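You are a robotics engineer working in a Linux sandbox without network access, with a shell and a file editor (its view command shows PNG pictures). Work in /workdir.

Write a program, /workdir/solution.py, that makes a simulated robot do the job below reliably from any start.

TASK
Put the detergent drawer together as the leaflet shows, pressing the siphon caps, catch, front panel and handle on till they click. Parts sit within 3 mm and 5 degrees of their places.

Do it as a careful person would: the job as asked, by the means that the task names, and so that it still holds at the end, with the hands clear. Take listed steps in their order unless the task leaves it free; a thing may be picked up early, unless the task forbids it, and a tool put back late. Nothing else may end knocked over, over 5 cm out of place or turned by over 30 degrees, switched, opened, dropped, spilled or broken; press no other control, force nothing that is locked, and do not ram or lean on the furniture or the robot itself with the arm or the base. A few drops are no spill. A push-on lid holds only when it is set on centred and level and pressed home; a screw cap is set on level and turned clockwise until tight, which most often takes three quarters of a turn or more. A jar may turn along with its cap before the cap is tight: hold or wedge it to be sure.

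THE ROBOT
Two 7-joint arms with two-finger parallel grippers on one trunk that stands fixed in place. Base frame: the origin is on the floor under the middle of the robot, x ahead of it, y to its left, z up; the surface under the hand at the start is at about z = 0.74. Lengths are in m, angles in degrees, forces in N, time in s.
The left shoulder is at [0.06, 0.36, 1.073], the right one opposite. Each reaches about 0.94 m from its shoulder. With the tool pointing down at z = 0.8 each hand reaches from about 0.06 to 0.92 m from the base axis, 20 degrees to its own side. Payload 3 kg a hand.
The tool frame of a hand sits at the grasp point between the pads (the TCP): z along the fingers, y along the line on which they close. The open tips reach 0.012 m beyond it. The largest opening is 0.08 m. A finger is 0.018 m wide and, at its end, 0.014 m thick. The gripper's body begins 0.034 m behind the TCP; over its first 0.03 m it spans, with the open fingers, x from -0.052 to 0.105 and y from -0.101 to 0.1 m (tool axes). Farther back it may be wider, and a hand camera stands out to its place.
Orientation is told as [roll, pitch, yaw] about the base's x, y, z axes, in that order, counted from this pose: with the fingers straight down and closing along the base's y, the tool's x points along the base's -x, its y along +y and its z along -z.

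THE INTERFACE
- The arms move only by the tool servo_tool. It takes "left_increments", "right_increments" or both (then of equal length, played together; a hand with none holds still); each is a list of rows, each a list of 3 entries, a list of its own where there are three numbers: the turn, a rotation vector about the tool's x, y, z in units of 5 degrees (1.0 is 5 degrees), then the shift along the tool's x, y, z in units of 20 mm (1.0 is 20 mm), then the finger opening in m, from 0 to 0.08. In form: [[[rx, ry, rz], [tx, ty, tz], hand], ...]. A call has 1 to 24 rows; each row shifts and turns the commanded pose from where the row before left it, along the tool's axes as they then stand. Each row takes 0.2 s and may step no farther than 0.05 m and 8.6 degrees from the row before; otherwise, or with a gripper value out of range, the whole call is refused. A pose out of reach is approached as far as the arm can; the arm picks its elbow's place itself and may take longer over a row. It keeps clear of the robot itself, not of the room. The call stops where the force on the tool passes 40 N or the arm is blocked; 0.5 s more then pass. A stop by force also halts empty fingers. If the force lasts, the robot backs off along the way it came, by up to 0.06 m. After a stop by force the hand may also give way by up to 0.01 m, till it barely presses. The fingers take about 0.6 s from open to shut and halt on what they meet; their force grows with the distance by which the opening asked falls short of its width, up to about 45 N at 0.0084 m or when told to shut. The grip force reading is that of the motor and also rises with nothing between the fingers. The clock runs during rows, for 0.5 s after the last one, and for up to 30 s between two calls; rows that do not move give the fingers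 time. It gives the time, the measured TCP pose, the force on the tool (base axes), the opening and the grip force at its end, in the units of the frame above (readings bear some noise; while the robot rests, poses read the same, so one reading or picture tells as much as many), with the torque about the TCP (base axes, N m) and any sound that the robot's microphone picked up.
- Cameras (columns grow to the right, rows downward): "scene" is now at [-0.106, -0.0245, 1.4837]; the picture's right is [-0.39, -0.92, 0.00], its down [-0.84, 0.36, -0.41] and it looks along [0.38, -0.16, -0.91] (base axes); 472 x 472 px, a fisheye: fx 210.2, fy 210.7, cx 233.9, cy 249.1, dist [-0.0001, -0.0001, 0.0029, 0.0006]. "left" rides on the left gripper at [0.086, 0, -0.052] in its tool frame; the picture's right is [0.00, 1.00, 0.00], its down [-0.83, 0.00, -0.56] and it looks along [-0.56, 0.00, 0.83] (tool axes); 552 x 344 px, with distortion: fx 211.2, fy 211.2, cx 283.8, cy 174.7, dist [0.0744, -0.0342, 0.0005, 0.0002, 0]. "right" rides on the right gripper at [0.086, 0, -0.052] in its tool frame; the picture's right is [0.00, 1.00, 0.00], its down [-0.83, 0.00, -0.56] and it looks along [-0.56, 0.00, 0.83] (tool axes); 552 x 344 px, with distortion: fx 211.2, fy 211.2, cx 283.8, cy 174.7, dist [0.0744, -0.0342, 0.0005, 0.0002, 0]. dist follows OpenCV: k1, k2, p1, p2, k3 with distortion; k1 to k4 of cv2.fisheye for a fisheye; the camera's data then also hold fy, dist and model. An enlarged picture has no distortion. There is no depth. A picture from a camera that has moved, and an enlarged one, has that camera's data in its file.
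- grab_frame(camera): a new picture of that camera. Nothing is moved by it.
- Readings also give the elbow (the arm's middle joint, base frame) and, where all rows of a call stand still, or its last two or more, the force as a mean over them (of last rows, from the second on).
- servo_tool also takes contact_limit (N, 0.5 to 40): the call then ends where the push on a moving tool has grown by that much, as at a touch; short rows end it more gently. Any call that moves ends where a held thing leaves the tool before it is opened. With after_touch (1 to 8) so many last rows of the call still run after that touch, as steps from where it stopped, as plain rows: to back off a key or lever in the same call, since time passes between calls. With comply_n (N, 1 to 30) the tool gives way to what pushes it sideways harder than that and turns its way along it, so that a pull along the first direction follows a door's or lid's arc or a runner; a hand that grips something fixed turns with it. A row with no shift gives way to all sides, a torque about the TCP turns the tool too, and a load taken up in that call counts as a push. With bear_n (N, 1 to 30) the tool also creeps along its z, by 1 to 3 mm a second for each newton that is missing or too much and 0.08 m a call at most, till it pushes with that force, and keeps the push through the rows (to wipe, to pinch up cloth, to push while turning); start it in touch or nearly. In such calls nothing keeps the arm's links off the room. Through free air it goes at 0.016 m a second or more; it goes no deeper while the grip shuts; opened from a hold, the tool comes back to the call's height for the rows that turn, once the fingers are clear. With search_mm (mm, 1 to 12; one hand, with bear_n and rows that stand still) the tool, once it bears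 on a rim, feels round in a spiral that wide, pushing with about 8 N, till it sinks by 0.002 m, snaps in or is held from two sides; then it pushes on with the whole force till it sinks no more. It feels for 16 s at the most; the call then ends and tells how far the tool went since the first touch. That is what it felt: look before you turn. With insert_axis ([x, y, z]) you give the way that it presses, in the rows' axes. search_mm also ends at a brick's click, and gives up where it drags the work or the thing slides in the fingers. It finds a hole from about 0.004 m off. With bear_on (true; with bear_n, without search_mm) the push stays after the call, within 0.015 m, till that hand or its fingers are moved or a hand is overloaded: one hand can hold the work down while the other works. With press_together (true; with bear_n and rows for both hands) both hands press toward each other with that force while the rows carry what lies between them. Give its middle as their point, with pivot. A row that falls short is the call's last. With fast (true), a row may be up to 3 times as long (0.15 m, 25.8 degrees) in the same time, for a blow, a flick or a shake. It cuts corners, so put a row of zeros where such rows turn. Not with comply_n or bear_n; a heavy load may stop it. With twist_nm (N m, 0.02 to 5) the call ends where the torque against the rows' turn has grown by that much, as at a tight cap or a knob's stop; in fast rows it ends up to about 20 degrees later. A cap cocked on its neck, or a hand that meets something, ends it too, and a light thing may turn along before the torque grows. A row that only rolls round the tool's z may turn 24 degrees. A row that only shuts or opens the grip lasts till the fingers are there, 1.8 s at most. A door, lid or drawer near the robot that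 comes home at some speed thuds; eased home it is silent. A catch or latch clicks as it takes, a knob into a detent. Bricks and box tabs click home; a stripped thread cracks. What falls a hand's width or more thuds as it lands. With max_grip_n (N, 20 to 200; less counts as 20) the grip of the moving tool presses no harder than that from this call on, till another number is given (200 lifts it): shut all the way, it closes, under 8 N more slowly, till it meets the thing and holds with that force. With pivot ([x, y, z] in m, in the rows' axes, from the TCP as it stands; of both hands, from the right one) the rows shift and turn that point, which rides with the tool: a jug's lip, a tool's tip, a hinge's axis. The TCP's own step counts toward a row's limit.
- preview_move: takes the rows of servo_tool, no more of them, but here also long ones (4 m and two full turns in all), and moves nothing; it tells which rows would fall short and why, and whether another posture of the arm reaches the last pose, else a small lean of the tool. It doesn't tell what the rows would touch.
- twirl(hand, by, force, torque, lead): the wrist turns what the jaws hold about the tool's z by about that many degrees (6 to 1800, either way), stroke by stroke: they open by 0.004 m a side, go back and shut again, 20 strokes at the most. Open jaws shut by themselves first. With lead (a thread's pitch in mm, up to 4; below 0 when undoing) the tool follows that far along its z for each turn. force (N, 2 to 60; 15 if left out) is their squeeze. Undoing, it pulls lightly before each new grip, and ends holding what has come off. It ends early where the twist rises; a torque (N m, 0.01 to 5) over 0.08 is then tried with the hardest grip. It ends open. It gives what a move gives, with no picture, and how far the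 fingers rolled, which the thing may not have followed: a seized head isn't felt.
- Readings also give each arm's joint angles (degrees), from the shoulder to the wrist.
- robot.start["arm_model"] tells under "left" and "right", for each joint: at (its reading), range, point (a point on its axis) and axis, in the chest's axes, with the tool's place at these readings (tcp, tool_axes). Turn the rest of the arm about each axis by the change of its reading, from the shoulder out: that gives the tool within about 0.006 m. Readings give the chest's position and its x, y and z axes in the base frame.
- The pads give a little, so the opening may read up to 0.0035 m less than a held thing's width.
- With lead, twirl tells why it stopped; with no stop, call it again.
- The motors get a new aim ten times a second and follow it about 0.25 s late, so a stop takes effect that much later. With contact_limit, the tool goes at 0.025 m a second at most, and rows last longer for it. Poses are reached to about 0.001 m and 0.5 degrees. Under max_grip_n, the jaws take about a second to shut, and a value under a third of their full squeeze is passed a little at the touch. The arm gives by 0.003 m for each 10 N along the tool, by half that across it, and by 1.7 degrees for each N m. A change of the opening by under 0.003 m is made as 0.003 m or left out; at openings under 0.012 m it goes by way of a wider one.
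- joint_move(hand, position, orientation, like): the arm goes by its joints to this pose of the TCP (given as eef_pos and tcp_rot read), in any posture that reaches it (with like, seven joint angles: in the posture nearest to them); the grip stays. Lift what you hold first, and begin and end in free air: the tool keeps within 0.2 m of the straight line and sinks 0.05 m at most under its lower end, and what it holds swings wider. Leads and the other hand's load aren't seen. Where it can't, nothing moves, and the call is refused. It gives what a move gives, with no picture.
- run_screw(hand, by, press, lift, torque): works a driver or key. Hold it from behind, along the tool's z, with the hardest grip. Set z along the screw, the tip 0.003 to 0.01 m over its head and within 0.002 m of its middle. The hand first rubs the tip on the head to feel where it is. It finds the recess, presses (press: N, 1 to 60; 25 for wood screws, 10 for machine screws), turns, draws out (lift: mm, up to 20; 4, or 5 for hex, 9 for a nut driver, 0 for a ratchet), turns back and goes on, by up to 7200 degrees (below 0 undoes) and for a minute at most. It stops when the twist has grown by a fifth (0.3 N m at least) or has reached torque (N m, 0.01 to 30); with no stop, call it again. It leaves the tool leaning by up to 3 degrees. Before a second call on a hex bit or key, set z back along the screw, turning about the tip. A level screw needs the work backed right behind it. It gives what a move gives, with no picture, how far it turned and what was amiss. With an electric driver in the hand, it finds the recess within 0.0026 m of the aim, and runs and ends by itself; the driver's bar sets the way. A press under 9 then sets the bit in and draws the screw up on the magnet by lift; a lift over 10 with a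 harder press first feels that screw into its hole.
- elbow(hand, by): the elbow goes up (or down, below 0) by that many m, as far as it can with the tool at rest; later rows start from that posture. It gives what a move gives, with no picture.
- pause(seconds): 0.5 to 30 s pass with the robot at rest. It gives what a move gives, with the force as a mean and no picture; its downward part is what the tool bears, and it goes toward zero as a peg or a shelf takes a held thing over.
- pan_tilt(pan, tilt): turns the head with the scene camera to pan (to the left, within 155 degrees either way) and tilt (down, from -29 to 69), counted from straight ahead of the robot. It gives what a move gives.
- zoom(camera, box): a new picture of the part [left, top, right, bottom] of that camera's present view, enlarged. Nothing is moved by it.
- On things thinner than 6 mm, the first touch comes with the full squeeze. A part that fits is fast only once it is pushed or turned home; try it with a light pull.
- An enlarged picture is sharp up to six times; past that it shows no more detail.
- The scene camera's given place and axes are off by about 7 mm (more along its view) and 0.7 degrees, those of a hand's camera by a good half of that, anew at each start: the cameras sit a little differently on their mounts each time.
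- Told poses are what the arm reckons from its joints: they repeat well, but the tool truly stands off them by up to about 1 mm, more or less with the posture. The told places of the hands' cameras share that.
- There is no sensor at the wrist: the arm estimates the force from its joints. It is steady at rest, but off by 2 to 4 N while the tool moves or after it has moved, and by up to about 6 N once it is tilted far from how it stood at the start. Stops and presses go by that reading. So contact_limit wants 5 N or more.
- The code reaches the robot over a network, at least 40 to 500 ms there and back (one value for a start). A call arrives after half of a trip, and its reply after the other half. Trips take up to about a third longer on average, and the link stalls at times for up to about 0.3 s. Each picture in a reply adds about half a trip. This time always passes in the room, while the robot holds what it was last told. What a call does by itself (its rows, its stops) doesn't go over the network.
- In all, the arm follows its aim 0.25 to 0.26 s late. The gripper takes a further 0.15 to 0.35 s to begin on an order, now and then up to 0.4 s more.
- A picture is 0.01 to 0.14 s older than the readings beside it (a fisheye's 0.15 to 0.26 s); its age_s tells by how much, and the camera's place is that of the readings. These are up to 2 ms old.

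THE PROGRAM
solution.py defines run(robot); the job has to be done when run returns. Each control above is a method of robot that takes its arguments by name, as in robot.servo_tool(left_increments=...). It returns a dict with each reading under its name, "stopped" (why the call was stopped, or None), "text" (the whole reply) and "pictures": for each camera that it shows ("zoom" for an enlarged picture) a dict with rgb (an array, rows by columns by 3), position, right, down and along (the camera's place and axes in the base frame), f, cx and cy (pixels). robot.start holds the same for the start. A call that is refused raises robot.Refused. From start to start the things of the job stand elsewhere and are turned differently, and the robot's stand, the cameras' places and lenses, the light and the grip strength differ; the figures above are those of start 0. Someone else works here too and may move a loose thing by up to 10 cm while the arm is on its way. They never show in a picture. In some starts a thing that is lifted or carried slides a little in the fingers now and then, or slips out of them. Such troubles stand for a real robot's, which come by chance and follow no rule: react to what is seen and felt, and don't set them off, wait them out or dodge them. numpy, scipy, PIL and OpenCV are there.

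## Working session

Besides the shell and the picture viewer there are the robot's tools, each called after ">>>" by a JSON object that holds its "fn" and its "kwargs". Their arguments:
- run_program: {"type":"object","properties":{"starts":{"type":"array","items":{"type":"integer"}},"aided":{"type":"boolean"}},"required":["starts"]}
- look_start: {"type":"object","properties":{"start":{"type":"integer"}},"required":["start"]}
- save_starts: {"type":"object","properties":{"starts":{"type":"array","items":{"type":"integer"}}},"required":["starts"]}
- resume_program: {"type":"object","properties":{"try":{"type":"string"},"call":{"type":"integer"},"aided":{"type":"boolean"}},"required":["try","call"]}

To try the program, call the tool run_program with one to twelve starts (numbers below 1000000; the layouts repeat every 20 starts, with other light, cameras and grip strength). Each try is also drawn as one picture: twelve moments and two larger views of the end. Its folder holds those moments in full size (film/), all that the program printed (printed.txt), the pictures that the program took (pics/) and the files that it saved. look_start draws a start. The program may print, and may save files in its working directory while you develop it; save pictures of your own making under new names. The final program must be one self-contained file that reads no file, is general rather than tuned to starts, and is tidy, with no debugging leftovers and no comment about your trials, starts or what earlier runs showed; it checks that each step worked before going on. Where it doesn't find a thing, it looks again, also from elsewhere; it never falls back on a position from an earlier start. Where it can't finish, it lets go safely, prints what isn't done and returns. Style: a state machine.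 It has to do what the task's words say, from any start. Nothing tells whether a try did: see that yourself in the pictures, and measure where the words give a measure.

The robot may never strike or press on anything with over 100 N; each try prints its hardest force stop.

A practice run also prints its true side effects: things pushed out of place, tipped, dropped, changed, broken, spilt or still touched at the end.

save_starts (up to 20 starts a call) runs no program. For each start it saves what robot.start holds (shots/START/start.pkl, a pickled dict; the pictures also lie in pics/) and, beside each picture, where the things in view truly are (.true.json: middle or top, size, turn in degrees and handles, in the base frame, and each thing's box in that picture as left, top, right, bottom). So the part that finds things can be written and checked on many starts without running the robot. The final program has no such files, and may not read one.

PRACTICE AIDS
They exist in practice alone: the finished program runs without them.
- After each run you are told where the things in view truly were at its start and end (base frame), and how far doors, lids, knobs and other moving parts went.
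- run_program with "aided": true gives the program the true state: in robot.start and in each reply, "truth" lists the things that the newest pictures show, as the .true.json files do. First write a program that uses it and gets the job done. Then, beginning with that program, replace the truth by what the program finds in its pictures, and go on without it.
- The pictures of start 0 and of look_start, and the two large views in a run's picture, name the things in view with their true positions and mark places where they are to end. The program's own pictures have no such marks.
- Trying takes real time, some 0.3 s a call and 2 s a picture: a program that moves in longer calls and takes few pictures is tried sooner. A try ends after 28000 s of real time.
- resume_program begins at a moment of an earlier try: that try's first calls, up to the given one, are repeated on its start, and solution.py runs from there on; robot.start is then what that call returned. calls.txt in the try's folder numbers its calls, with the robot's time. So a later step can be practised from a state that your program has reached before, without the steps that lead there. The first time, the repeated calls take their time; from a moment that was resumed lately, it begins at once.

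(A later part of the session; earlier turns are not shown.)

```bash
cd /workdir && wc -l src/* dev/*.py && cat src/00_head* src/10_geometry* src/20_parts*
```

```text
    23 src/00_head.py
   159 src/10_geometry.py
   129 src/20_parts.py
    68 src/25_kinds.py
   287 src/30_views.py
   164 src/35_finding.py
   106 src/37_search.py
   243 src/40_arms.py
   115 src/50_world.py
   301 src/60_planner.py
   322 src/70_job.py
     5 dev/build.py
    46 dev/cal0.py
    22 dev/cal1.py
    26 dev/core.py
     9 dev/ed.py
    71 dev/exp1.py
     3 dev/exp1_data.py
    18 dev/exp2.py
    23 dev/exp3.py
    21 dev/exp4.py
    21 dev/exp5.py
    19 dev/fake.py
    82 dev/log.py
    41 dev/meas.py
    15 dev/mont.py
    18 dev/replay.py
    19 dev/summ.py
    26 dev/t_cal.py
    34 dev/t_find.py
    35 dev/t_plan.py
    25 dev/t_search.py
    21 dev/t_world.py
    58 dev/xlib.py
  2575 total
"""Assembles the detergent drawer with two arms, guided by the hand cameras.

Every part is modelled as a union of convex pieces. Parts are found by colour and outline, and
measured by fitting the model's edges to enlarged pictures; the same fit calibrates the cameras.
A state machine then takes the leaflet's steps in order and checks each before going on.
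Lengths are in m (models in mm), angles in degrees unless a name says otherwise.
"""
import collections
import contextlib
import functools
import itertools
import re
from dataclasses import dataclass, field, replace

import cv2
import numpy as np
from scipy.linalg import block_diag
from scipy.spatial import ConvexHull
from scipy.spatial.transform import Rotation

MM = 0.001
HANDS = ("left", "right")
TABLE = 0.74


# ---------------------------------------------------------------- poses and shapes

def shift(x=0.0, y=0.0, z=0.0):
    pose = np.eye(4)
    pose[:3, 3] = x, y, z
    return pose


def turn(axis, degrees):
    pose = np.eye(4)
    i, j = {"x": (1, 2), "y": (2, 0), "z": (0, 1)}[axis]
    cos, sin = np.cos(np.radians(degrees)), np.sin(np.radians(degrees))
    pose[i, i], pose[i, j], pose[j, i], pose[j, j] = cos, -sin, sin, cos
    return pose


def twist(step):
    """The pose made by a shift (m) and a rotation vector (radians)."""
    pose = shift(*step[:3])
    pose[:3, :3] = cv2.Rodrigues(np.array(step[3:6], float))[0]
    return pose


def untwist(pose):
    return np.r_[pose[:3, 3], Rotation.from_matrix(pose[:3, :3]).as_rotvec()]


def inv(pose):
    back = np.eye(4)
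    back[:3, :3] = pose[:3, :3].T
    back[:3, 3] = -pose[:3, :3].T @ pose[:3, 3]
    return back


def apply(pose, points):
    return np.asarray(points) @ pose[:3, :3].T + pose[:3, 3]


def gap(a, b):
    """Distance and angle between two poses."""
    cos = (np.trace(a[:3, :3].T @ b[:3, :3]) - 1) / 2
    return np.linalg.norm(a[:3, 3] - b[:3, 3]), np.degrees(np.arccos(np.clip(cos, -1, 1)))


def heading(pose):
    return np.degrees(np.arctan2(pose[1, 0], pose[0, 0]))


def raised(pose, by):
    return shift(z=by) @ pose


def lean_of(pose):
    """The angle between a pose's z axis and the vertical, whichever way it points."""
    return np.degrees(np.arccos(min(1.0, abs(pose[2, 2]))))


def on_table(x, y, yaw):
    return shift(x, y, TABLE) @ turn("z", yaw)


def unit(vectors):
    return vectors / (np.linalg.norm(vectors, axis=-1, keepdims=True) + 1e-12)


def box(x, y, z):
    return np.array(list(itertools.product(x, y, z)), float)


def prism(outline, axis, ends):
    """An outline in the two other axes, drawn out along the given one."""
    return np.array([np.insert(np.array(p, float), "xyz".index(axis), e) for p in outline for e in ends])


def mirrored(half):
    return list(half) + [(-a, b) for a, b in half]


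def round_piece(rings, x=0.0, y=0.0, sides=20):
    """An upright body of revolution through the given (radius, height) rings."""
    angles = np.arange(sides) * 2 * np.pi / sides
    return np.array([(x + r * np.cos(a), y + r * np.sin(a), z) for r, z in rings for a in angles])


def both(piece, axis):
    """A piece and its mirror image."""
    return [piece, piece * np.where(np.arange(3) == "xyz".index(axis), -1, 1)]


class Shape:
    """A union of convex pieces (corners in mm), with sample points along its outer edges."""

    def __init__(self, pieces, colour=None, step=2.0, unsure=()):
        self.colour = colour
        self.pieces = [np.asarray(p) * MM for p in list(pieces) + list(unsure)]
        self.hulls = hulls = [ConvexHull(p) for p in self.pieces]
        planes = [np.unique(h.equations.round(7), axis=0) for h in hulls]
        self.planes = np.vstack(planes)
        self.first = np.cumsum([0] + [len(p) for p in planes[:-1]])
        self.corners = np.vstack(self.pieces)
        self.low, self.high = self.corners.min(0), self.corners.max(0)
        self.middle = (self.low + self.high) / 2
        self.radius = np.linalg.norm(self.corners - self.middle, axis=1).max()
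        self.step = step * MM
        edges = np.vstack([self._edge_samples(h) for h in hulls[:len(pieces)]])
        self.outline = edges[:, :3]
        point, _, one, two = np.split(edges, 4, axis=1)
        outer = np.ones(len(edges), bool)
        for a, b in ((one, two), (two, one)):
            inward = unit(a * (a * b).sum(1, keepdims=True) - b)
            outer &= self.distance(point + (a + inward) * 0.1 * MM) > 0
            outer &= self.distance(point + (0.1 * b - 0.05 * a) * MM) > 0
        self.points, self.tangents, self.one, self.two = np.split(edges[outer], 4, axis=1)
        self.sharp = (self.one * self.two).sum(1) < 0.6

    def _edge_samples(self, hull):
        rows = []
        for i, (corners, neighbours) in enumerate(zip(hull.simplices, hull.neighbors)):
            for k, j in enumerate(neighbours):
                one, two = hull.equations[i, :3], hull.equations[j, :3]
                if j > i and one @ two < 0.9995:
                    a, b = hull.points[np.delete(corners, k)]
                    count = max(1, round(np.linalg.norm(b - a) / self.step))
                    rows += [np.r_[a + (b - a) * (n + 0.5) / count, unit(b - a), one, two] for n in range(count)]
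        return np.array(rows)

    def distance(self, points):
        """A lower bound of each point's distance from the shape; below zero inside it."""
        heights = points @ self.planes[:, :3].T + self.planes[:, 3]
        return np.maximum.reduceat(heights, self.first, axis=1).min(1)

    def blocks(self, points, eye, margin=0.0):
        """How far along the way from each point to the eye the shape, grown by the margin, ends; 0 if it is missed."""
        share = np.zeros(len(points))
        rays = unit(points - eye)
        toward = self.middle - eye
        near = np.linalg.norm(toward - rays * (rays @ toward)[:, None], axis=1) < self.radius + 2 * abs(margin)
        if near.any():
            planes = self.planes.astype(np.float32)
            here = points[near].astype(np.float32) @ planes[:, :3].T + (planes[:, 3] - np.float32(margin))
            slope = (planes[:, :3] @ eye + planes[:, 3] - margin).astype(np.float32) - here
            slope[np.abs(slope) < 1e-9] = 1e-9
            crossing = -here / slope
            enter = np.maximum(np.maximum.reduceat(np.where(slope < 0, crossing, 0), self.first, axis=1), 0)
            leave = np.minimum(np.minimum.reduceat(np.where(slope > 0, crossing, 1), self.first, axis=1), 1)
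            share[near] = np.where(enter < leave, leave, 0).max(1)
        return share

    def surface(self, count, random):
        """About so many points spread over the outer faces, their normals and the area that each stands for."""
        triangles = np.vstack([hull.points[hull.simplices] for hull in self.hulls])
        normals = np.vstack([hull.equations[:, :3] for hull in self.hulls])
        areas = np.linalg.norm(np.cross(*(triangles[:, 1:] - triangles[:, :1]).transpose(1, 0, 2)), axis=1).cumsum() / 2
        index = np.searchsorted(areas, (np.arange(count) + 0.5) * areas[-1] / count)
        points = (random.dirichlet((1, 1, 1), count)[:, :, None] * triangles[index]).sum(1)
        outer = self.distance(points + 0.1 * MM * normals[index]) > 0
        return points[outer], normals[index][outer], areas[-1] / count


# ---------------------------------------------------------------- the parts

# Colours as (log red/green, log blue/green), counted from white.
WHITE, MAT, WOOD = (0.0, 0.0), (-0.23, -0.15), (0.22, -0.32)
BLUE, TEAL, PURPLE = (-0.6, 0.38), (-0.8, 0.0), (0.22, 0.47)
COLOURS = (WHITE, MAT, WOOD, BLUE, TEAL, PURPLE)


def slot_ribs(depth_axis, depth, low, high, at=0.0):
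    """Two upright ribs with a flared 4 mm slot between them."""
    half = [(2, low), (5, low), (5, high), (4, high), (2, high - 5)]
    return [prism([(at + side * a, z) for a, z in half], depth_axis, depth) for side in (-1, 1)]


def grip_tab(base, low, high):
    return mirrored([(base, low), (base - 2.3, high - 4), (base - 3.7, high - 1.2), (base - 6.8, high)])


def shell_shape():
    pieces = [box((-77, 77), (-107, 107), (0, 4))]
    pieces += both(box((77, 80), (-105, 105), (0, 50)), "x") + both(box((-75, 75), (107, 110), (0, 50)), "y")
    corner = prism([(75, 107), (77, 105), (80, 105), (79.5, 107.3), (77.3, 109.5), (75, 110)], "z", (0, 50))
    pieces += [p for c in both(corner, "x") for p in both(c, "y")]
    pieces += both(box((80, 83.4), (-90, 107), (30, 34)), "x")
    for side in (-1, 1):
        pieces += slot_ribs("y", (side * 101, side * 107), 4, 48, at=12)
        pieces += slot_ribs("x", (side * 71, side * 77), 4, 48)
        pieces.append(box((side * 50 - 2, side * 50 + 2), (-114, -110), (4, 42)))
        head = mirrored([(7, 4), (7, 38), (4, 44)])
        pieces.append(prism([(side * 50 + a, z) for a, z in head], "y", (-116.6, -113.8)))
        pieces.append(box((side * 16.2 - 36.1, side * 16.2 - 33.9), (103, 107), (20, 48)))
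    for y in (70, -55):
        pieces += [round_piece([(8.5, 4), (8.5, 6)], 45, y, 12), round_piece([(5, 6), (5, 27), (3.5, 31)], 45, y, 12)]
    return Shape(pieces, WHITE, 3.0)


def plate_pieces(half, tab):
    body = mirrored([(half - 3, 0), (half, 4), (half, 43.5), (half - 1.5, 45)])
    return [prism(body, "y", (-1.5, 1.5)), prism(grip_tab(tab, 45, 62), "y", (-1.5, 1.5))]


def panel_shape():
    pieces = [prism(mirrored([(91, 0), (93.8, 1.2), (95, 4), (95, 53)]), "y", (-3.5, 3.5))]
    pieces += both(prism([(39.5, 53), (95, 53), (95, 72), (93.8, 74.8), (91, 76), (39.5, 76)], "y", (-3.5, 3.5)), "x")
    for channel in ((39.3, 47.4), (52.6, 60.7)):
        pieces += both(box(channel, (3.5, 10.6), (0, 42)), "x")
    pieces += both(box((39.3, 60.7), (3.5, 10.6), (42, 45.5)), "x")
    return Shape(pieces, WHITE, 3.0)


def insert_shape():
    top = mirrored([(19, -52), (31, -40), (31, 40), (19, 52)])
    pieces = [prism(top, "z", (39, 42)), prism(grip_tab(19.5, 42, 60), "x", (-2, 2))]
    return Shape(pieces + both(box((26.8, 30), (-32, 32), (0, 39)), "x"), PURPLE)


def handle_shape():
    pieces = [box((-46, 46), (12, 14.5), (0, 28)), box((-46, 46), (1.5, 4), (0, 28)), box((-39, 39), (4, 12), (5, 28))]
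    pieces += [box((-33, 33), (-14.5, -10.5), (18, 26))] + both(box((37, 41), (-6.5, 1.5), (18, 26)), "x")
    for bend in ([(33, -14.5), (36, -13.9), (38.7, -12.2), (35.8, -9.3), (33, -10.5)],
                 [(38.7, -12.2), (40.4, -9.5), (41, -6.5), (37, -6.5), (35.8, -9.3)]):
        pieces += both(prism(bend, "z", (18, 26)), "x")
    return Shape(pieces, WHITE)


def catch_shape():
    leg = prism([(3.6, 0), (8, 0), (8, 17), (2, 17), (2, 3.5)], "x", (-14, 14))
    ridge = prism([(-4, 27), (4, 27), (0, 31)], "x", (-8, 8))
    return Shape(both(leg, "y") + [box((-14, 14), (-8, 8), (17, 27)), ridge], TEAL, 1.2)


def holder_shape():
    jaws = []
    for x, y, half, inner, high in ((-58, -55, 24, 2, 24), (57.5, -55, 23, 2, 24), (0, 0, 75, 2, 24), (0, 55, 83, 4, 34)):
        for a, b in itertools.product((-1, 1), repeat=2):
            jaws.append(box((x + a * half - 6, x + a * half + 6), (y + b * inner, y + b * (inner + 5)), (10, high)))
    return Shape([box((-115, 115), (-80, 80), (0, 10))], WOOD, 4.0, unsure=jaws)


SHAPES = {
    "shell": shell_shape(),
    "holder": holder_shape(),
    "leaflet": Shape([prism([(0, 0), (130, 265), (193, 0)], "y", (-210, 210))], WHITE, 8.0),
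    "long divider": Shape(plate_pieces(106.5, 21) + slot_ribs("y", (-6.5, 6.5), 0, 44), WHITE, 3.0),
    "short divider": Shape(plate_pieces(31, 17), WHITE),
    "flap": Shape(plate_pieces(43, 21.5), BLUE),
    "cap": Shape([round_piece([(8, 0), (8, 29)], sides=28), round_piece([(10.5, 29), (10.5, 33)], sides=28)], BLUE, 1.5),
    "insert": insert_shape(),
    "catch": catch_shape(),
    "panel": panel_shape(),
    "handle": handle_shape(),
}


class Body:
    """A shape at a pose. It may ride on a carrier (a body or an arm), whose moves it then follows."""

    def __init__(self, shape, local, carrier=None):
        self.shape, self.local, self.carrier = shape, local, carrier

    @property
    def pose(self):
        return self.local if self.carrier is None else self.carrier.pose @ self.local

    @pose.setter
    def pose(self, pose):
        self.local = pose if self.carrier is None else inv(self.carrier.pose) @ pose

    def ride(self, carrier):
        pose, self.carrier = self.pose, carrier
        self.pose = pose

    def centre(self):
        return apply(self.pose, self.shape.middle)

    def corners(self):
        return apply(self.pose, self.shape.corners)

    def blocks(self, points, eye, margin=0.0):
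        back = inv(self.pose)
        return self.shape.blocks(apply(back, points), apply(back, eye), margin)

    def hides(self, points, eye, margin=-0.15 * MM):
        return self.blocks(points, eye, margin) > 0

    def distance(self, points):
        return self.shape.distance(apply(inv(self.pose), points))
```

```bash
cd /workdir && cat src/25_kinds* src/30_views*
```

```text
@dataclass(eq=False)
class Kind:
    """What is known of one kind of part. Lengths are in mm."""
    shape: Shape
    grips: list                 # (middle of the pads, axis of closing, width); the first is the plain one, for seating
    turns: tuple = (0, 180)     # yaws that leave it looking the same
    rests: list = ()            # the attitudes it rests in on the table, each with the yaws to try
    stand: np.ndarray = None    # a plate's place in the holder
    entry: float = 0.0          # how far above its seat it first meets the drawer
    loose: float = 0.0          # how far above its seat it may be let go
    bite: float = 0.0           # for a part that clicks: below this height it is in its guides
    detour: tuple = ()          # (backward offset, height) points that it passes on its way down
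    crown: tuple = ()           # where fingertips can press it home

    @property
    def is_plate(self):
        return self.stand is not None


def rests(*attitudes):
    return [(turn(axis, degrees), np.arange(0, span, 15)) for axis, degrees, span in attitudes]


def plate_kind(name, stand, entry, half, tab):
    grips = [((0, 0, 56.5), "y", 3), ((0, 0, 53), "x", 2 * tab - 2), ((0, 0, 57.5), "x", 2 * tab - 2), ((0, 0, 31), "z", 62)]
    grips += [((x, 0, z), "y", 3) for x in {half - 9, 0.55 * half} for z in (7, 38)] + [((half - 7, 0, 22), "y", 3)]
    grips += [((0, 0, 26), "x", 2 * half)] if half < 33 else [((tab + 12, 0, 22.5), "z", 45)]
    return Kind(SHAPES[name], grips, rests=rests(("x", 90, 360)), stand=stand, entry=entry, loose=26, crown=(0, 0, 62))


SHELL = Kind(SHAPES["shell"], turns=(0,),
             grips=[((x, y, 45), "x", 3) for x in (-78.5, 78.5) for y in (-80, -35, 35, 80)]
             + [((x, y, 45), "y", 3) for x, y in ((-22, -108.5), (-6, 108.5), (50, 108.5))])
KINDS = {
    "long divider": plate_kind("long divider", shift(0, 0, 0.01), 46, 106.5, 21),
    "flap": plate_kind("flap", shift(-0.058, -0.055, 0.01), 62, 43, 21.5),
    "short divider": plate_kind("short divider", shift(0.0575, -0.055, 0.01), 62, 31, 17),
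    "cap": Kind(SHAPES["cap"], [((0, 0, 29.5), "x", 21), ((0, 0, 12), "x", 16), ((0, 0, 16.5), "z", 33)],
                tuple(range(0, 360, 30)), rests(("x", 0, 1), ("x", 85, 360), ("x", 180, 1)),
                entry=24, loose=12, bite=17, crown=(0, 0, 33)),
    "insert": Kind(SHAPES["insert"], [((0, 0, 57.5), "x", 4), ((0, 0, 57.5), "y", 38), ((0, 0, 24), "x", 60),
                                      ((28.4, 0, 7), "x", 3), ((28.4, 0, 20), "y", 64), ((0, 44, 40.5), "z", 3)],
                   rests=rests(("x", 0, 180), ("y", 88.5, 360)), entry=46, loose=20, crown=(0, 0, 60)),
    "catch": Kind(SHAPES["catch"], [((0, 0, 23.5), "y", 16), ((0, 0, 22), "x", 28), ((0, 0, 12), "y", 16), ((0, 0, 15.5), "z", 31)],
                  rests=rests(("x", 0, 180), ("x", 90, 360), ("y", 90, 360)), entry=17, loose=8, bite=12, crown=(0, 0, 31)),
    "panel": Kind(SHAPES["panel"], [((0, 0, 49.5), "y", 7), ((0, 0, 26.5), "z", 53), ((0, 0, 7), "y", 7)]
                  + [((side * 67.25, 0, 66), "x", 55.5) for side in (-1, 1)]
                  + [((side * x, 0, z), "y", 7) for side in (-1, 1) for x, z in ((52, 69), (86, 69), (86, 9))],
                  (0,), rests(("x", 90, 360), ("x", -90, 360)), stand=shift(0, 0.055, 0.01), entry=48, loose=22, bite=34,
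                  detour=((-2, 52), (-2, 45), (2, 45), (2, 44.5), (1, 38)), crown=(0, 0, 53)),
    "handle": Kind(SHAPES["handle"], [((0, 0, 21.5), "y", 29), ((0, 8, 14), "z", 28), ((0, 8, 7), "y", 13), ((0, -12.5, 22), "z", 8)],
                   (0,), rests(("x", 0, 360), ("x", -90, 360), ("x", 180, 360)), entry=28, loose=12, bite=20, crown=(0, 8, 28)),
}

# The leaflet's steps, each with the part's seat in the frame of the shell, whose front is toward -y.
LEAFLET = [
    ("long divider", shift(0.012, 0, 0.004) @ turn("z", 90)),
    ("flap", shift(-0.03325, 0, 0.004)),
    ("short divider", shift(0.04525, 0, 0.004)),
    ("cap", shift(0.045, 0.07, 0.007)),
    ("cap", shift(0.045, -0.055, 0.007)),
    ("insert", shift(0.04525, -0.05425, 0.004)),
    ("catch", shift(-0.035, 0.1085, 0.033)),
    ("panel", shift(0, -0.12125, 0.002)),
    ("handle", shift(0, -0.12925, 0.05)),
]


# ---------------------------------------------------------------- pictures and edge fitting

@dataclass(eq=False)
class Lens:
    """What has been learnt about one camera: its mount's error, focal error and colour cast."""
    error: np.ndarray = field(default_factory=lambda: np.zeros(7))
    cast: np.ndarray = field(default_factory=lambda: np.zeros(2))


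LENS_SPREAD = np.array([4 * MM] * 3 + [0.007] * 3 + [0.002])
WOBBLE = np.array([0.4 * MM] * 3 + [0.001] * 3)


def likeness(chroma, colour):
    """From 0 to 1: how well each chroma value fits a colour, which shade makes paler."""
    colour = np.array(colour, np.float32)
    size = float(colour @ colour)
    share = np.clip(chroma @ colour / size, 0.7, 1.8)[..., None] if size > 0.1 else 1.0
    spread = 0.11 + 0.09 * size ** 0.5
    return np.exp(-0.5 * ((chroma - share * colour) ** 2).sum(-1) / spread ** 2)


class View:
    """One picture of a hand camera, with what is needed to project into it."""

    def __init__(self, picture, lens, hidden_by=()):
        self.lens, self.hidden_by, self.wobble, self.play = lens, list(hidden_by), np.zeros(6), 1.0
        self.rgb = np.asarray(picture["rgb"])
        self.size = np.array(self.rgb.shape[1::-1])
        self.told = shift(*picture["position"])
        axes = np.array([picture["right"], picture["down"], picture["along"]], float).T
        self.told[:3, :3] = Rotation.from_matrix(axes).as_matrix()
        self.f, self.middle = float(picture["f"]), np.array([picture["cx"], picture["cy"]], float)
        self.bend = tuple(picture.get("dist", (0.0, 0.0))[:2])
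        self.smooth = cv2.GaussianBlur(self.rgb.astype(np.float32), (0, 0), 0.8) + 8

    def pose(self):
        return self.told @ twist(self.lens.error[:6]) @ twist(self.wobble)

    def chroma(self, colours):
        return np.log(colours[..., ::2] / colours[..., 1:2]) - self.lens.cast.astype(np.float32)

    def project(self, points):
        """Pixels and depths of points in the base frame."""
        local = apply(inv(self.pose()), points)
        flat = local[..., :2] / np.maximum(local[..., 2:], 1e-3)
        square = np.minimum((flat ** 2).sum(-1, keepdims=True), 2.2)
        flat = flat * (1 + self.bend[0] * square + self.bend[1] * square ** 2)
        return flat * self.f * (1 + self.lens.error[6]) + self.middle, local[..., 2]

    def inside(self, pixels, margin=0):
        return ((pixels >= margin) & (pixels <= self.size - 1 - margin)).all(-1)

    def sample(self, pixels, image=None):
        pixels = pixels.astype(np.float32)
        image = self.smooth if image is None else image
        return cv2.remap(image, pixels[..., 0], pixels[..., 1], cv2.INTER_LINEAR, borderMode=cv2.BORDER_REPLICATE)

    def learn_cast(self):
        """Takes the lens's colour cast from the mat."""
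        for _ in range(2):
            chroma = self.chroma(self.smooth)
            mat = chroma[(chroma[..., 0] < -0.12) & (chroma[..., 1] < 0)]
            if len(mat) > 2000:
                self.lens.cast = self.lens.cast + np.median(mat, axis=0) - MAT

    def shares(self):
        """For each colour, how surely each pixel has that one rather than another."""
        chroma = self.chroma(self.smooth)
        fits = np.array([likeness(chroma, colour) ** 2 for colour in COLOURS])
        return dict(zip(COLOURS, (fits / (fits.sum(0) + 0.003)).astype(np.float32)))

    def covered(self, bodies, margin):
        """The pixels that show these bodies, grown by the margin, or a hand."""
        mask = np.zeros(self.rgb.shape[:2], np.uint8)
        for body in list(bodies) + self.hidden_by:
            for piece in body.shape.pieces:
                first, second = np.triu_indices(min(len(piece), 8), 1)
                along = np.linspace(0, 1, 3 + int(body.shape.radius / 0.03))[:, None, None]
                points = np.vstack([piece, *(piece[first] * along + piece[second] * (1 - along))])
                pixels, depth = self.project(apply(body.pose, points))
                ahead = (depth > 0.01) & (np.abs(pixels - self.middle) < 8 * self.f).all(1)
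                if ahead.sum() > 2:
                    hull = cv2.convexHull(np.round(pixels[ahead]).astype(np.int32))
                    grown = (1.5 * MM if body in self.hidden_by else margin) * self.f / np.median(depth[ahead])
                    cv2.fillConvexPoly(mask, hull, 1)
                    cv2.polylines(mask, [hull], True, 1, int(np.clip(2 * grown, 1, 80)))
        return mask


class Trace:
    """A body's visible edge points in one view, each with the picture's edges found across it."""
    PEAKS = 4

    def __init__(self, view, body, others, reach, most=400):
        self.view, self.body = view, body
        shape, eye = body.shape, view.pose()[:3, 3]
        toward = unit(apply(inv(body.pose), eye) - shape.points)
        facing = np.stack([(shape.one * toward).sum(1), (shape.two * toward).sum(1)], 1)
        rim = (facing > 0).sum(1) == 1
        world = apply(body.pose, shape.points)
        pixels, depth = view.project(world)
        keep = (rim | (shape.sharp & (facing > 0).all(1))) & view.inside(pixels, 4) & (depth > 0.02)
        keep = np.flatnonzero(keep & (np.abs((shape.tangents * toward).sum(1)) < 0.95))
        thinning = max(1.0, len(keep) / (2 * most))
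        keep = keep[np.arange(0, len(keep) - 0.5, thinning).astype(int)]
        keep = keep[~body.hides(world[keep], eye)]
        for other in others:
            if other is not body:
                keep = keep[~other.hides(world[keep], eye)]
        for other in view.hidden_by:
            keep = keep[~other.hides(world[keep], eye, 1.5 * MM)]
        self.count, self.index = len(keep), keep
        self.world, self.pixels, self.rim = world[keep], pixels[keep], rim[keep]
        self.scale = view.f / depth[keep]
        self.length = shape.step * thinning
        if self.count:
            self._search(facing[keep], reach)

    def _search(self, facing, reach):
        view, shape, axes = self.view, self.body.shape, self.body.pose[:3, :3]
        one, two = shape.one[self.index] @ axes.T, shape.two[self.index] @ axes.T
        first = np.where(self.rim, facing[:, 0] > 0, one[:, 2] > two[:, 2])[:, None]
        main, other = np.where(first, one, two), np.where(first, two, one)
        along = view.project(self.world + shape.tangents[self.index] @ axes.T * MM)[0] - self.pixels
        outward = unit(other - main * (main * other).sum(1, keepdims=True))
        normal = unit(along[:, ::-1] * (1, -1))
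        side = ((view.project(self.world + outward * MM)[0] - self.pixels) * normal).sum(1, keepdims=True)
        self.normal = np.where(side < 0, -normal, normal)

        span = int(np.clip(reach * np.median(self.scale), 3, 90)) + 4
        across = np.arange(-span, span + 1.0)
        line = self.pixels[:, None] + self.normal[:, None] * across[:, None]
        stride = along * np.where(shape.sharp[self.index], 0.4, 0.2)[:, None] * shape.step / MM
        colours = np.mean([view.sample(line + k * stride[:, None]) for k in (-1, -0.5, 0, 0.5, 1)], 0)
        slope = colours[:, 2:] - colours[:, :-2]
        steep = np.linalg.norm(slope, axis=2)
        before, here, after = steep[:, 1:-3], steep[:, 2:-2], steep[:, 3:-1]
        peak = (here > before) & (here >= after) & view.inside(line[:, 3:-3], 2)
        offset = across[3:-3] + 0.5 * (after - before) / np.maximum(2 * here - before - after, 1e-6)

        own = likeness(view.chroma(colours), shape.colour)
        darker = np.log(colours[:, 1:-5].sum(2) / colours[:, 5:-1].sum(2))
        lit = (main[:, 2] > 0.7) & (~self.rim | (shape.colour == WHITE))
        contrast = np.where(lit[:, None], np.maximum(darker, -0.15 * darker), 0.8 * np.abs(darker))
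        contrast = contrast + self.rim[:, None] * 0.4 * np.maximum(own[:, :-6] - own[:, 6:], 0)
        fitting = np.maximum(own[:, :-6], own[:, 1:-5])
        strength = peak * np.minimum(1, 0.1 + 2 * fitting) * contrast ** 2 / (contrast ** 2 + 0.08 ** 2)
        strength *= 0.5 + 0.5 * contrast / (contrast + 0.25)
        best = np.argsort(-strength, axis=1)[:, :self.PEAKS + span // 12]
        self.strength = np.take_along_axis(strength, best, 1)
        self.offset = np.where(self.strength > 0, np.take_along_axis(offset, best, 1), 1e3)
        self.noise = np.hypot(0.5, 0.3 * MM * self.scale)

    def gradients(self):
        """Pixels that each edge moves for a step of the body (base axes) and of the lens."""
        camera = self.view.pose()
        local = apply(inv(camera), self.world)
        radial = (self.normal * local[:, :2]).sum(1)
        pull = np.c_[self.normal, -radial / local[:, 2]] * self.scale[:, None]
        force = pull @ camera[:3, :3].T
        by_body = np.c_[force, np.cross(self.world - self.body.centre(), force)]
        return by_body, np.c_[-pull, -np.cross(local, pull), radial * self.scale]

    def matches(self, moved=0.0, slack=0.0):
        """The weight and offset of the best edge near each point, after it has moved by so many pixels."""
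        width = np.hypot(self.noise * 1.3, slack * self.scale)[:, None]
        rest = self.offset - np.asarray(moved)[..., None]
        weight = self.strength * np.exp(-0.5 * (rest / width) ** 2)
        total = weight.sum(-1) + 1e-9
        return weight.max(-1), (weight * rest).sum(-1) / total

    def trust(self):
        return min(1.0, self.length / 0.012) / self.noise ** 2


def nudged(body, step):
    """The body's pose after a shift and a turn about its centre, both in base axes."""
    about = shift(*body.centre())
    return about @ twist(step) @ inv(about) @ body.pose


def offset_from(body, pose):
    """The step that leads from the given pose to the body's."""
    about = shift(*apply(pose, body.shape.middle))
    return untwist(inv(about) @ body.pose @ inv(pose) @ about)


def spread(across, up, tilt, yaw):
    """How far a pose may be off, as a matrix: sideways and upward in mm, tilted and turned in degrees."""
    return np.diag(np.r_[np.array([across, across, up]) * MM, np.radians([tilt, tilt, yaw])])


def slide_in(tool, body, slip, swing):
    """How far a body may be off in the fingers: it slips (mm) and swings (degrees) between the pads."""
    axes, lever = tool[:3, :3], body.centre() - tool[:3, 3]
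    turns = axes * np.radians([0.7, swing, 0.7])
    return np.block([[axes * np.array([slip, 0.6, slip]) * MM, np.cross(turns.T, lever).T], [np.zeros((3, 3)), turns]])


def traces_of(body, views, others, reach):
    return [t for t in (Trace(v, body, others, reach) for v in views) if t.count >= 5]


def edge_score(body, views, others=()):
    """The share of the body's visible edges that the pictures show, and their length."""
    traces = traces_of(body, views, others, 1.5 * MM)
    length = sum(t.count * t.length for t in traces)
    return sum(t.matches()[0].sum() * t.length for t in traces) / max(length, 1e-6), length


def fit(body, views, doubt, others=(), tries=60):
    """Moves the body to where its edges suit the views best, within the doubt. Returns the edge score."""
    start, sizes = body.pose.copy(), np.linalg.norm(doubt, axis=1)
    reach = 2 * (sizes[:3].max() + sizes[3:].max() * body.shape.radius * 0.7)
    random = np.random.default_rng(0)
    coarse = np.geomspace(max(reach / 5, 0.4 * MM), 0.3 * MM, 9)
    for count, slacks in ((tries, coarse), (1, (0.6 * MM, 0.3 * MM, 0, 0)), (1, (0, 0))):
        traces = traces_of(body, views, others, reach if count > 1 else 2.5 * MM)
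        if not traces:
            return 0.0
        slopes = [t.gradients()[0] @ doubt for t in traces]
        done = np.linalg.solve(doubt, offset_from(body, start))
        steps = random.normal(size=(count, 6)) * (np.arange(count) > 0)[:, None]
        for slack in slacks:
            normal, target, gain = np.tile(np.eye(6), (count, 1, 1)), -(done + steps), 0.0
            for trace, slope in zip(traces, slopes):
                weight, rest = trace.matches(steps @ slope.T, slack)
                gain = gain + weight.sum(1) * trace.length / 0.012
                weight = weight * trace.trust()
                normal += (weight @ (slope[:, :, None] * slope[:, None]).reshape(-1, 36)).reshape(-1, 6, 6)
                target += (weight * rest) @ slope
            steps = steps + np.linalg.solve(normal, target[..., None])[..., 0]
        best = np.argmax(gain - 0.05 * ((done + steps) ** 2).sum(1))
        body.pose = nudged(body, doubt @ steps[best])
    return edge_score(body, views, others)[0]


def pin(view, body, doubt, others=()):
    """Moves the view, not the body, till the body's edges suit it. Returns the edge score."""
    seen = Body(body.shape, body.pose.copy())
    score = fit(seen, [view], doubt, [other for other in others if other is not body])
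    view.wobble = untwist(inv(view.told @ twist(view.lens.error[:6])) @ body.pose @ inv(seen.pose) @ view.pose())
    return score


def adjust(doubts, views, others=(), lenses=(), slacks=(0.6 * MM, 0.3 * MM, 0)):
    """Fits the bodies and the given lenses together. Each view may stand off its told place a little."""
    bodies, lenses = list(doubts), list(lenses)
    starts = [b.pose.copy() for b in bodies]
    others = bodies + [other for other in others if other not in bodies]
    scales = block_diag(*doubts.values(), *[np.diag(LENS_SPREAD)] * len(lenses), *[np.diag(WOBBLE * v.play) for v in views])
    at_lens = 6 * len(bodies)
    at_view = at_lens + 7 * len(lenses)
    for slack in slacks:
        done = [offset_from(b, s) for b, s in zip(bodies, starts)] + [k.error for k in lenses] + [v.wobble for v in views]
        done = np.linalg.solve(scales, np.concatenate(done))
        traces, slopes = [], []
        for i, body in enumerate(bodies):
            for trace in traces_of(body, views, others, 2.5 * slack + 2 * MM):
                by_body, by_lens = trace.gradients()
                k = at_view + 6 * views.index(trace.view)
                slope = np.zeros((trace.count, len(scales)))
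                slope[:, 6 * i:6 * i + 6], slope[:, k:k + 6] = by_body, by_lens[:, :6]
                if trace.view.lens in lenses:
                    j = at_lens + 7 * lenses.index(trace.view.lens)
                    slope[:, j:j + 7] = by_lens
                traces.append(trace)
                slopes.append(slope @ scales)
        step = np.zeros(len(scales))
        for _ in range(5):
            normal, target = np.eye(len(scales)), -(done + step)
            for trace, slope in zip(traces, slopes):
                weight, rest = trace.matches(slope @ step, slack)
                normal += slope.T @ (slope * (weight * trace.trust())[:, None])
                target += slope.T @ (weight * trace.trust() * rest)
            step += np.linalg.solve(normal, target)
        step = scales @ step
        for body, pose in [(body, nudged(body, step[6 * i:6 * i + 6])) for i, body in enumerate(bodies)]:
            body.pose = pose
        for i, lens in enumerate(lenses):
            lens.error = lens.error + step[at_lens + 7 * i:at_lens + 7 * i + 7]
        for i, view in enumerate(views):
            view.wobble = view.wobble + step[at_view + 6 * i:at_view + 6 * i + 6]
Panel needs the wall trick (jams on wall top at 48).
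```

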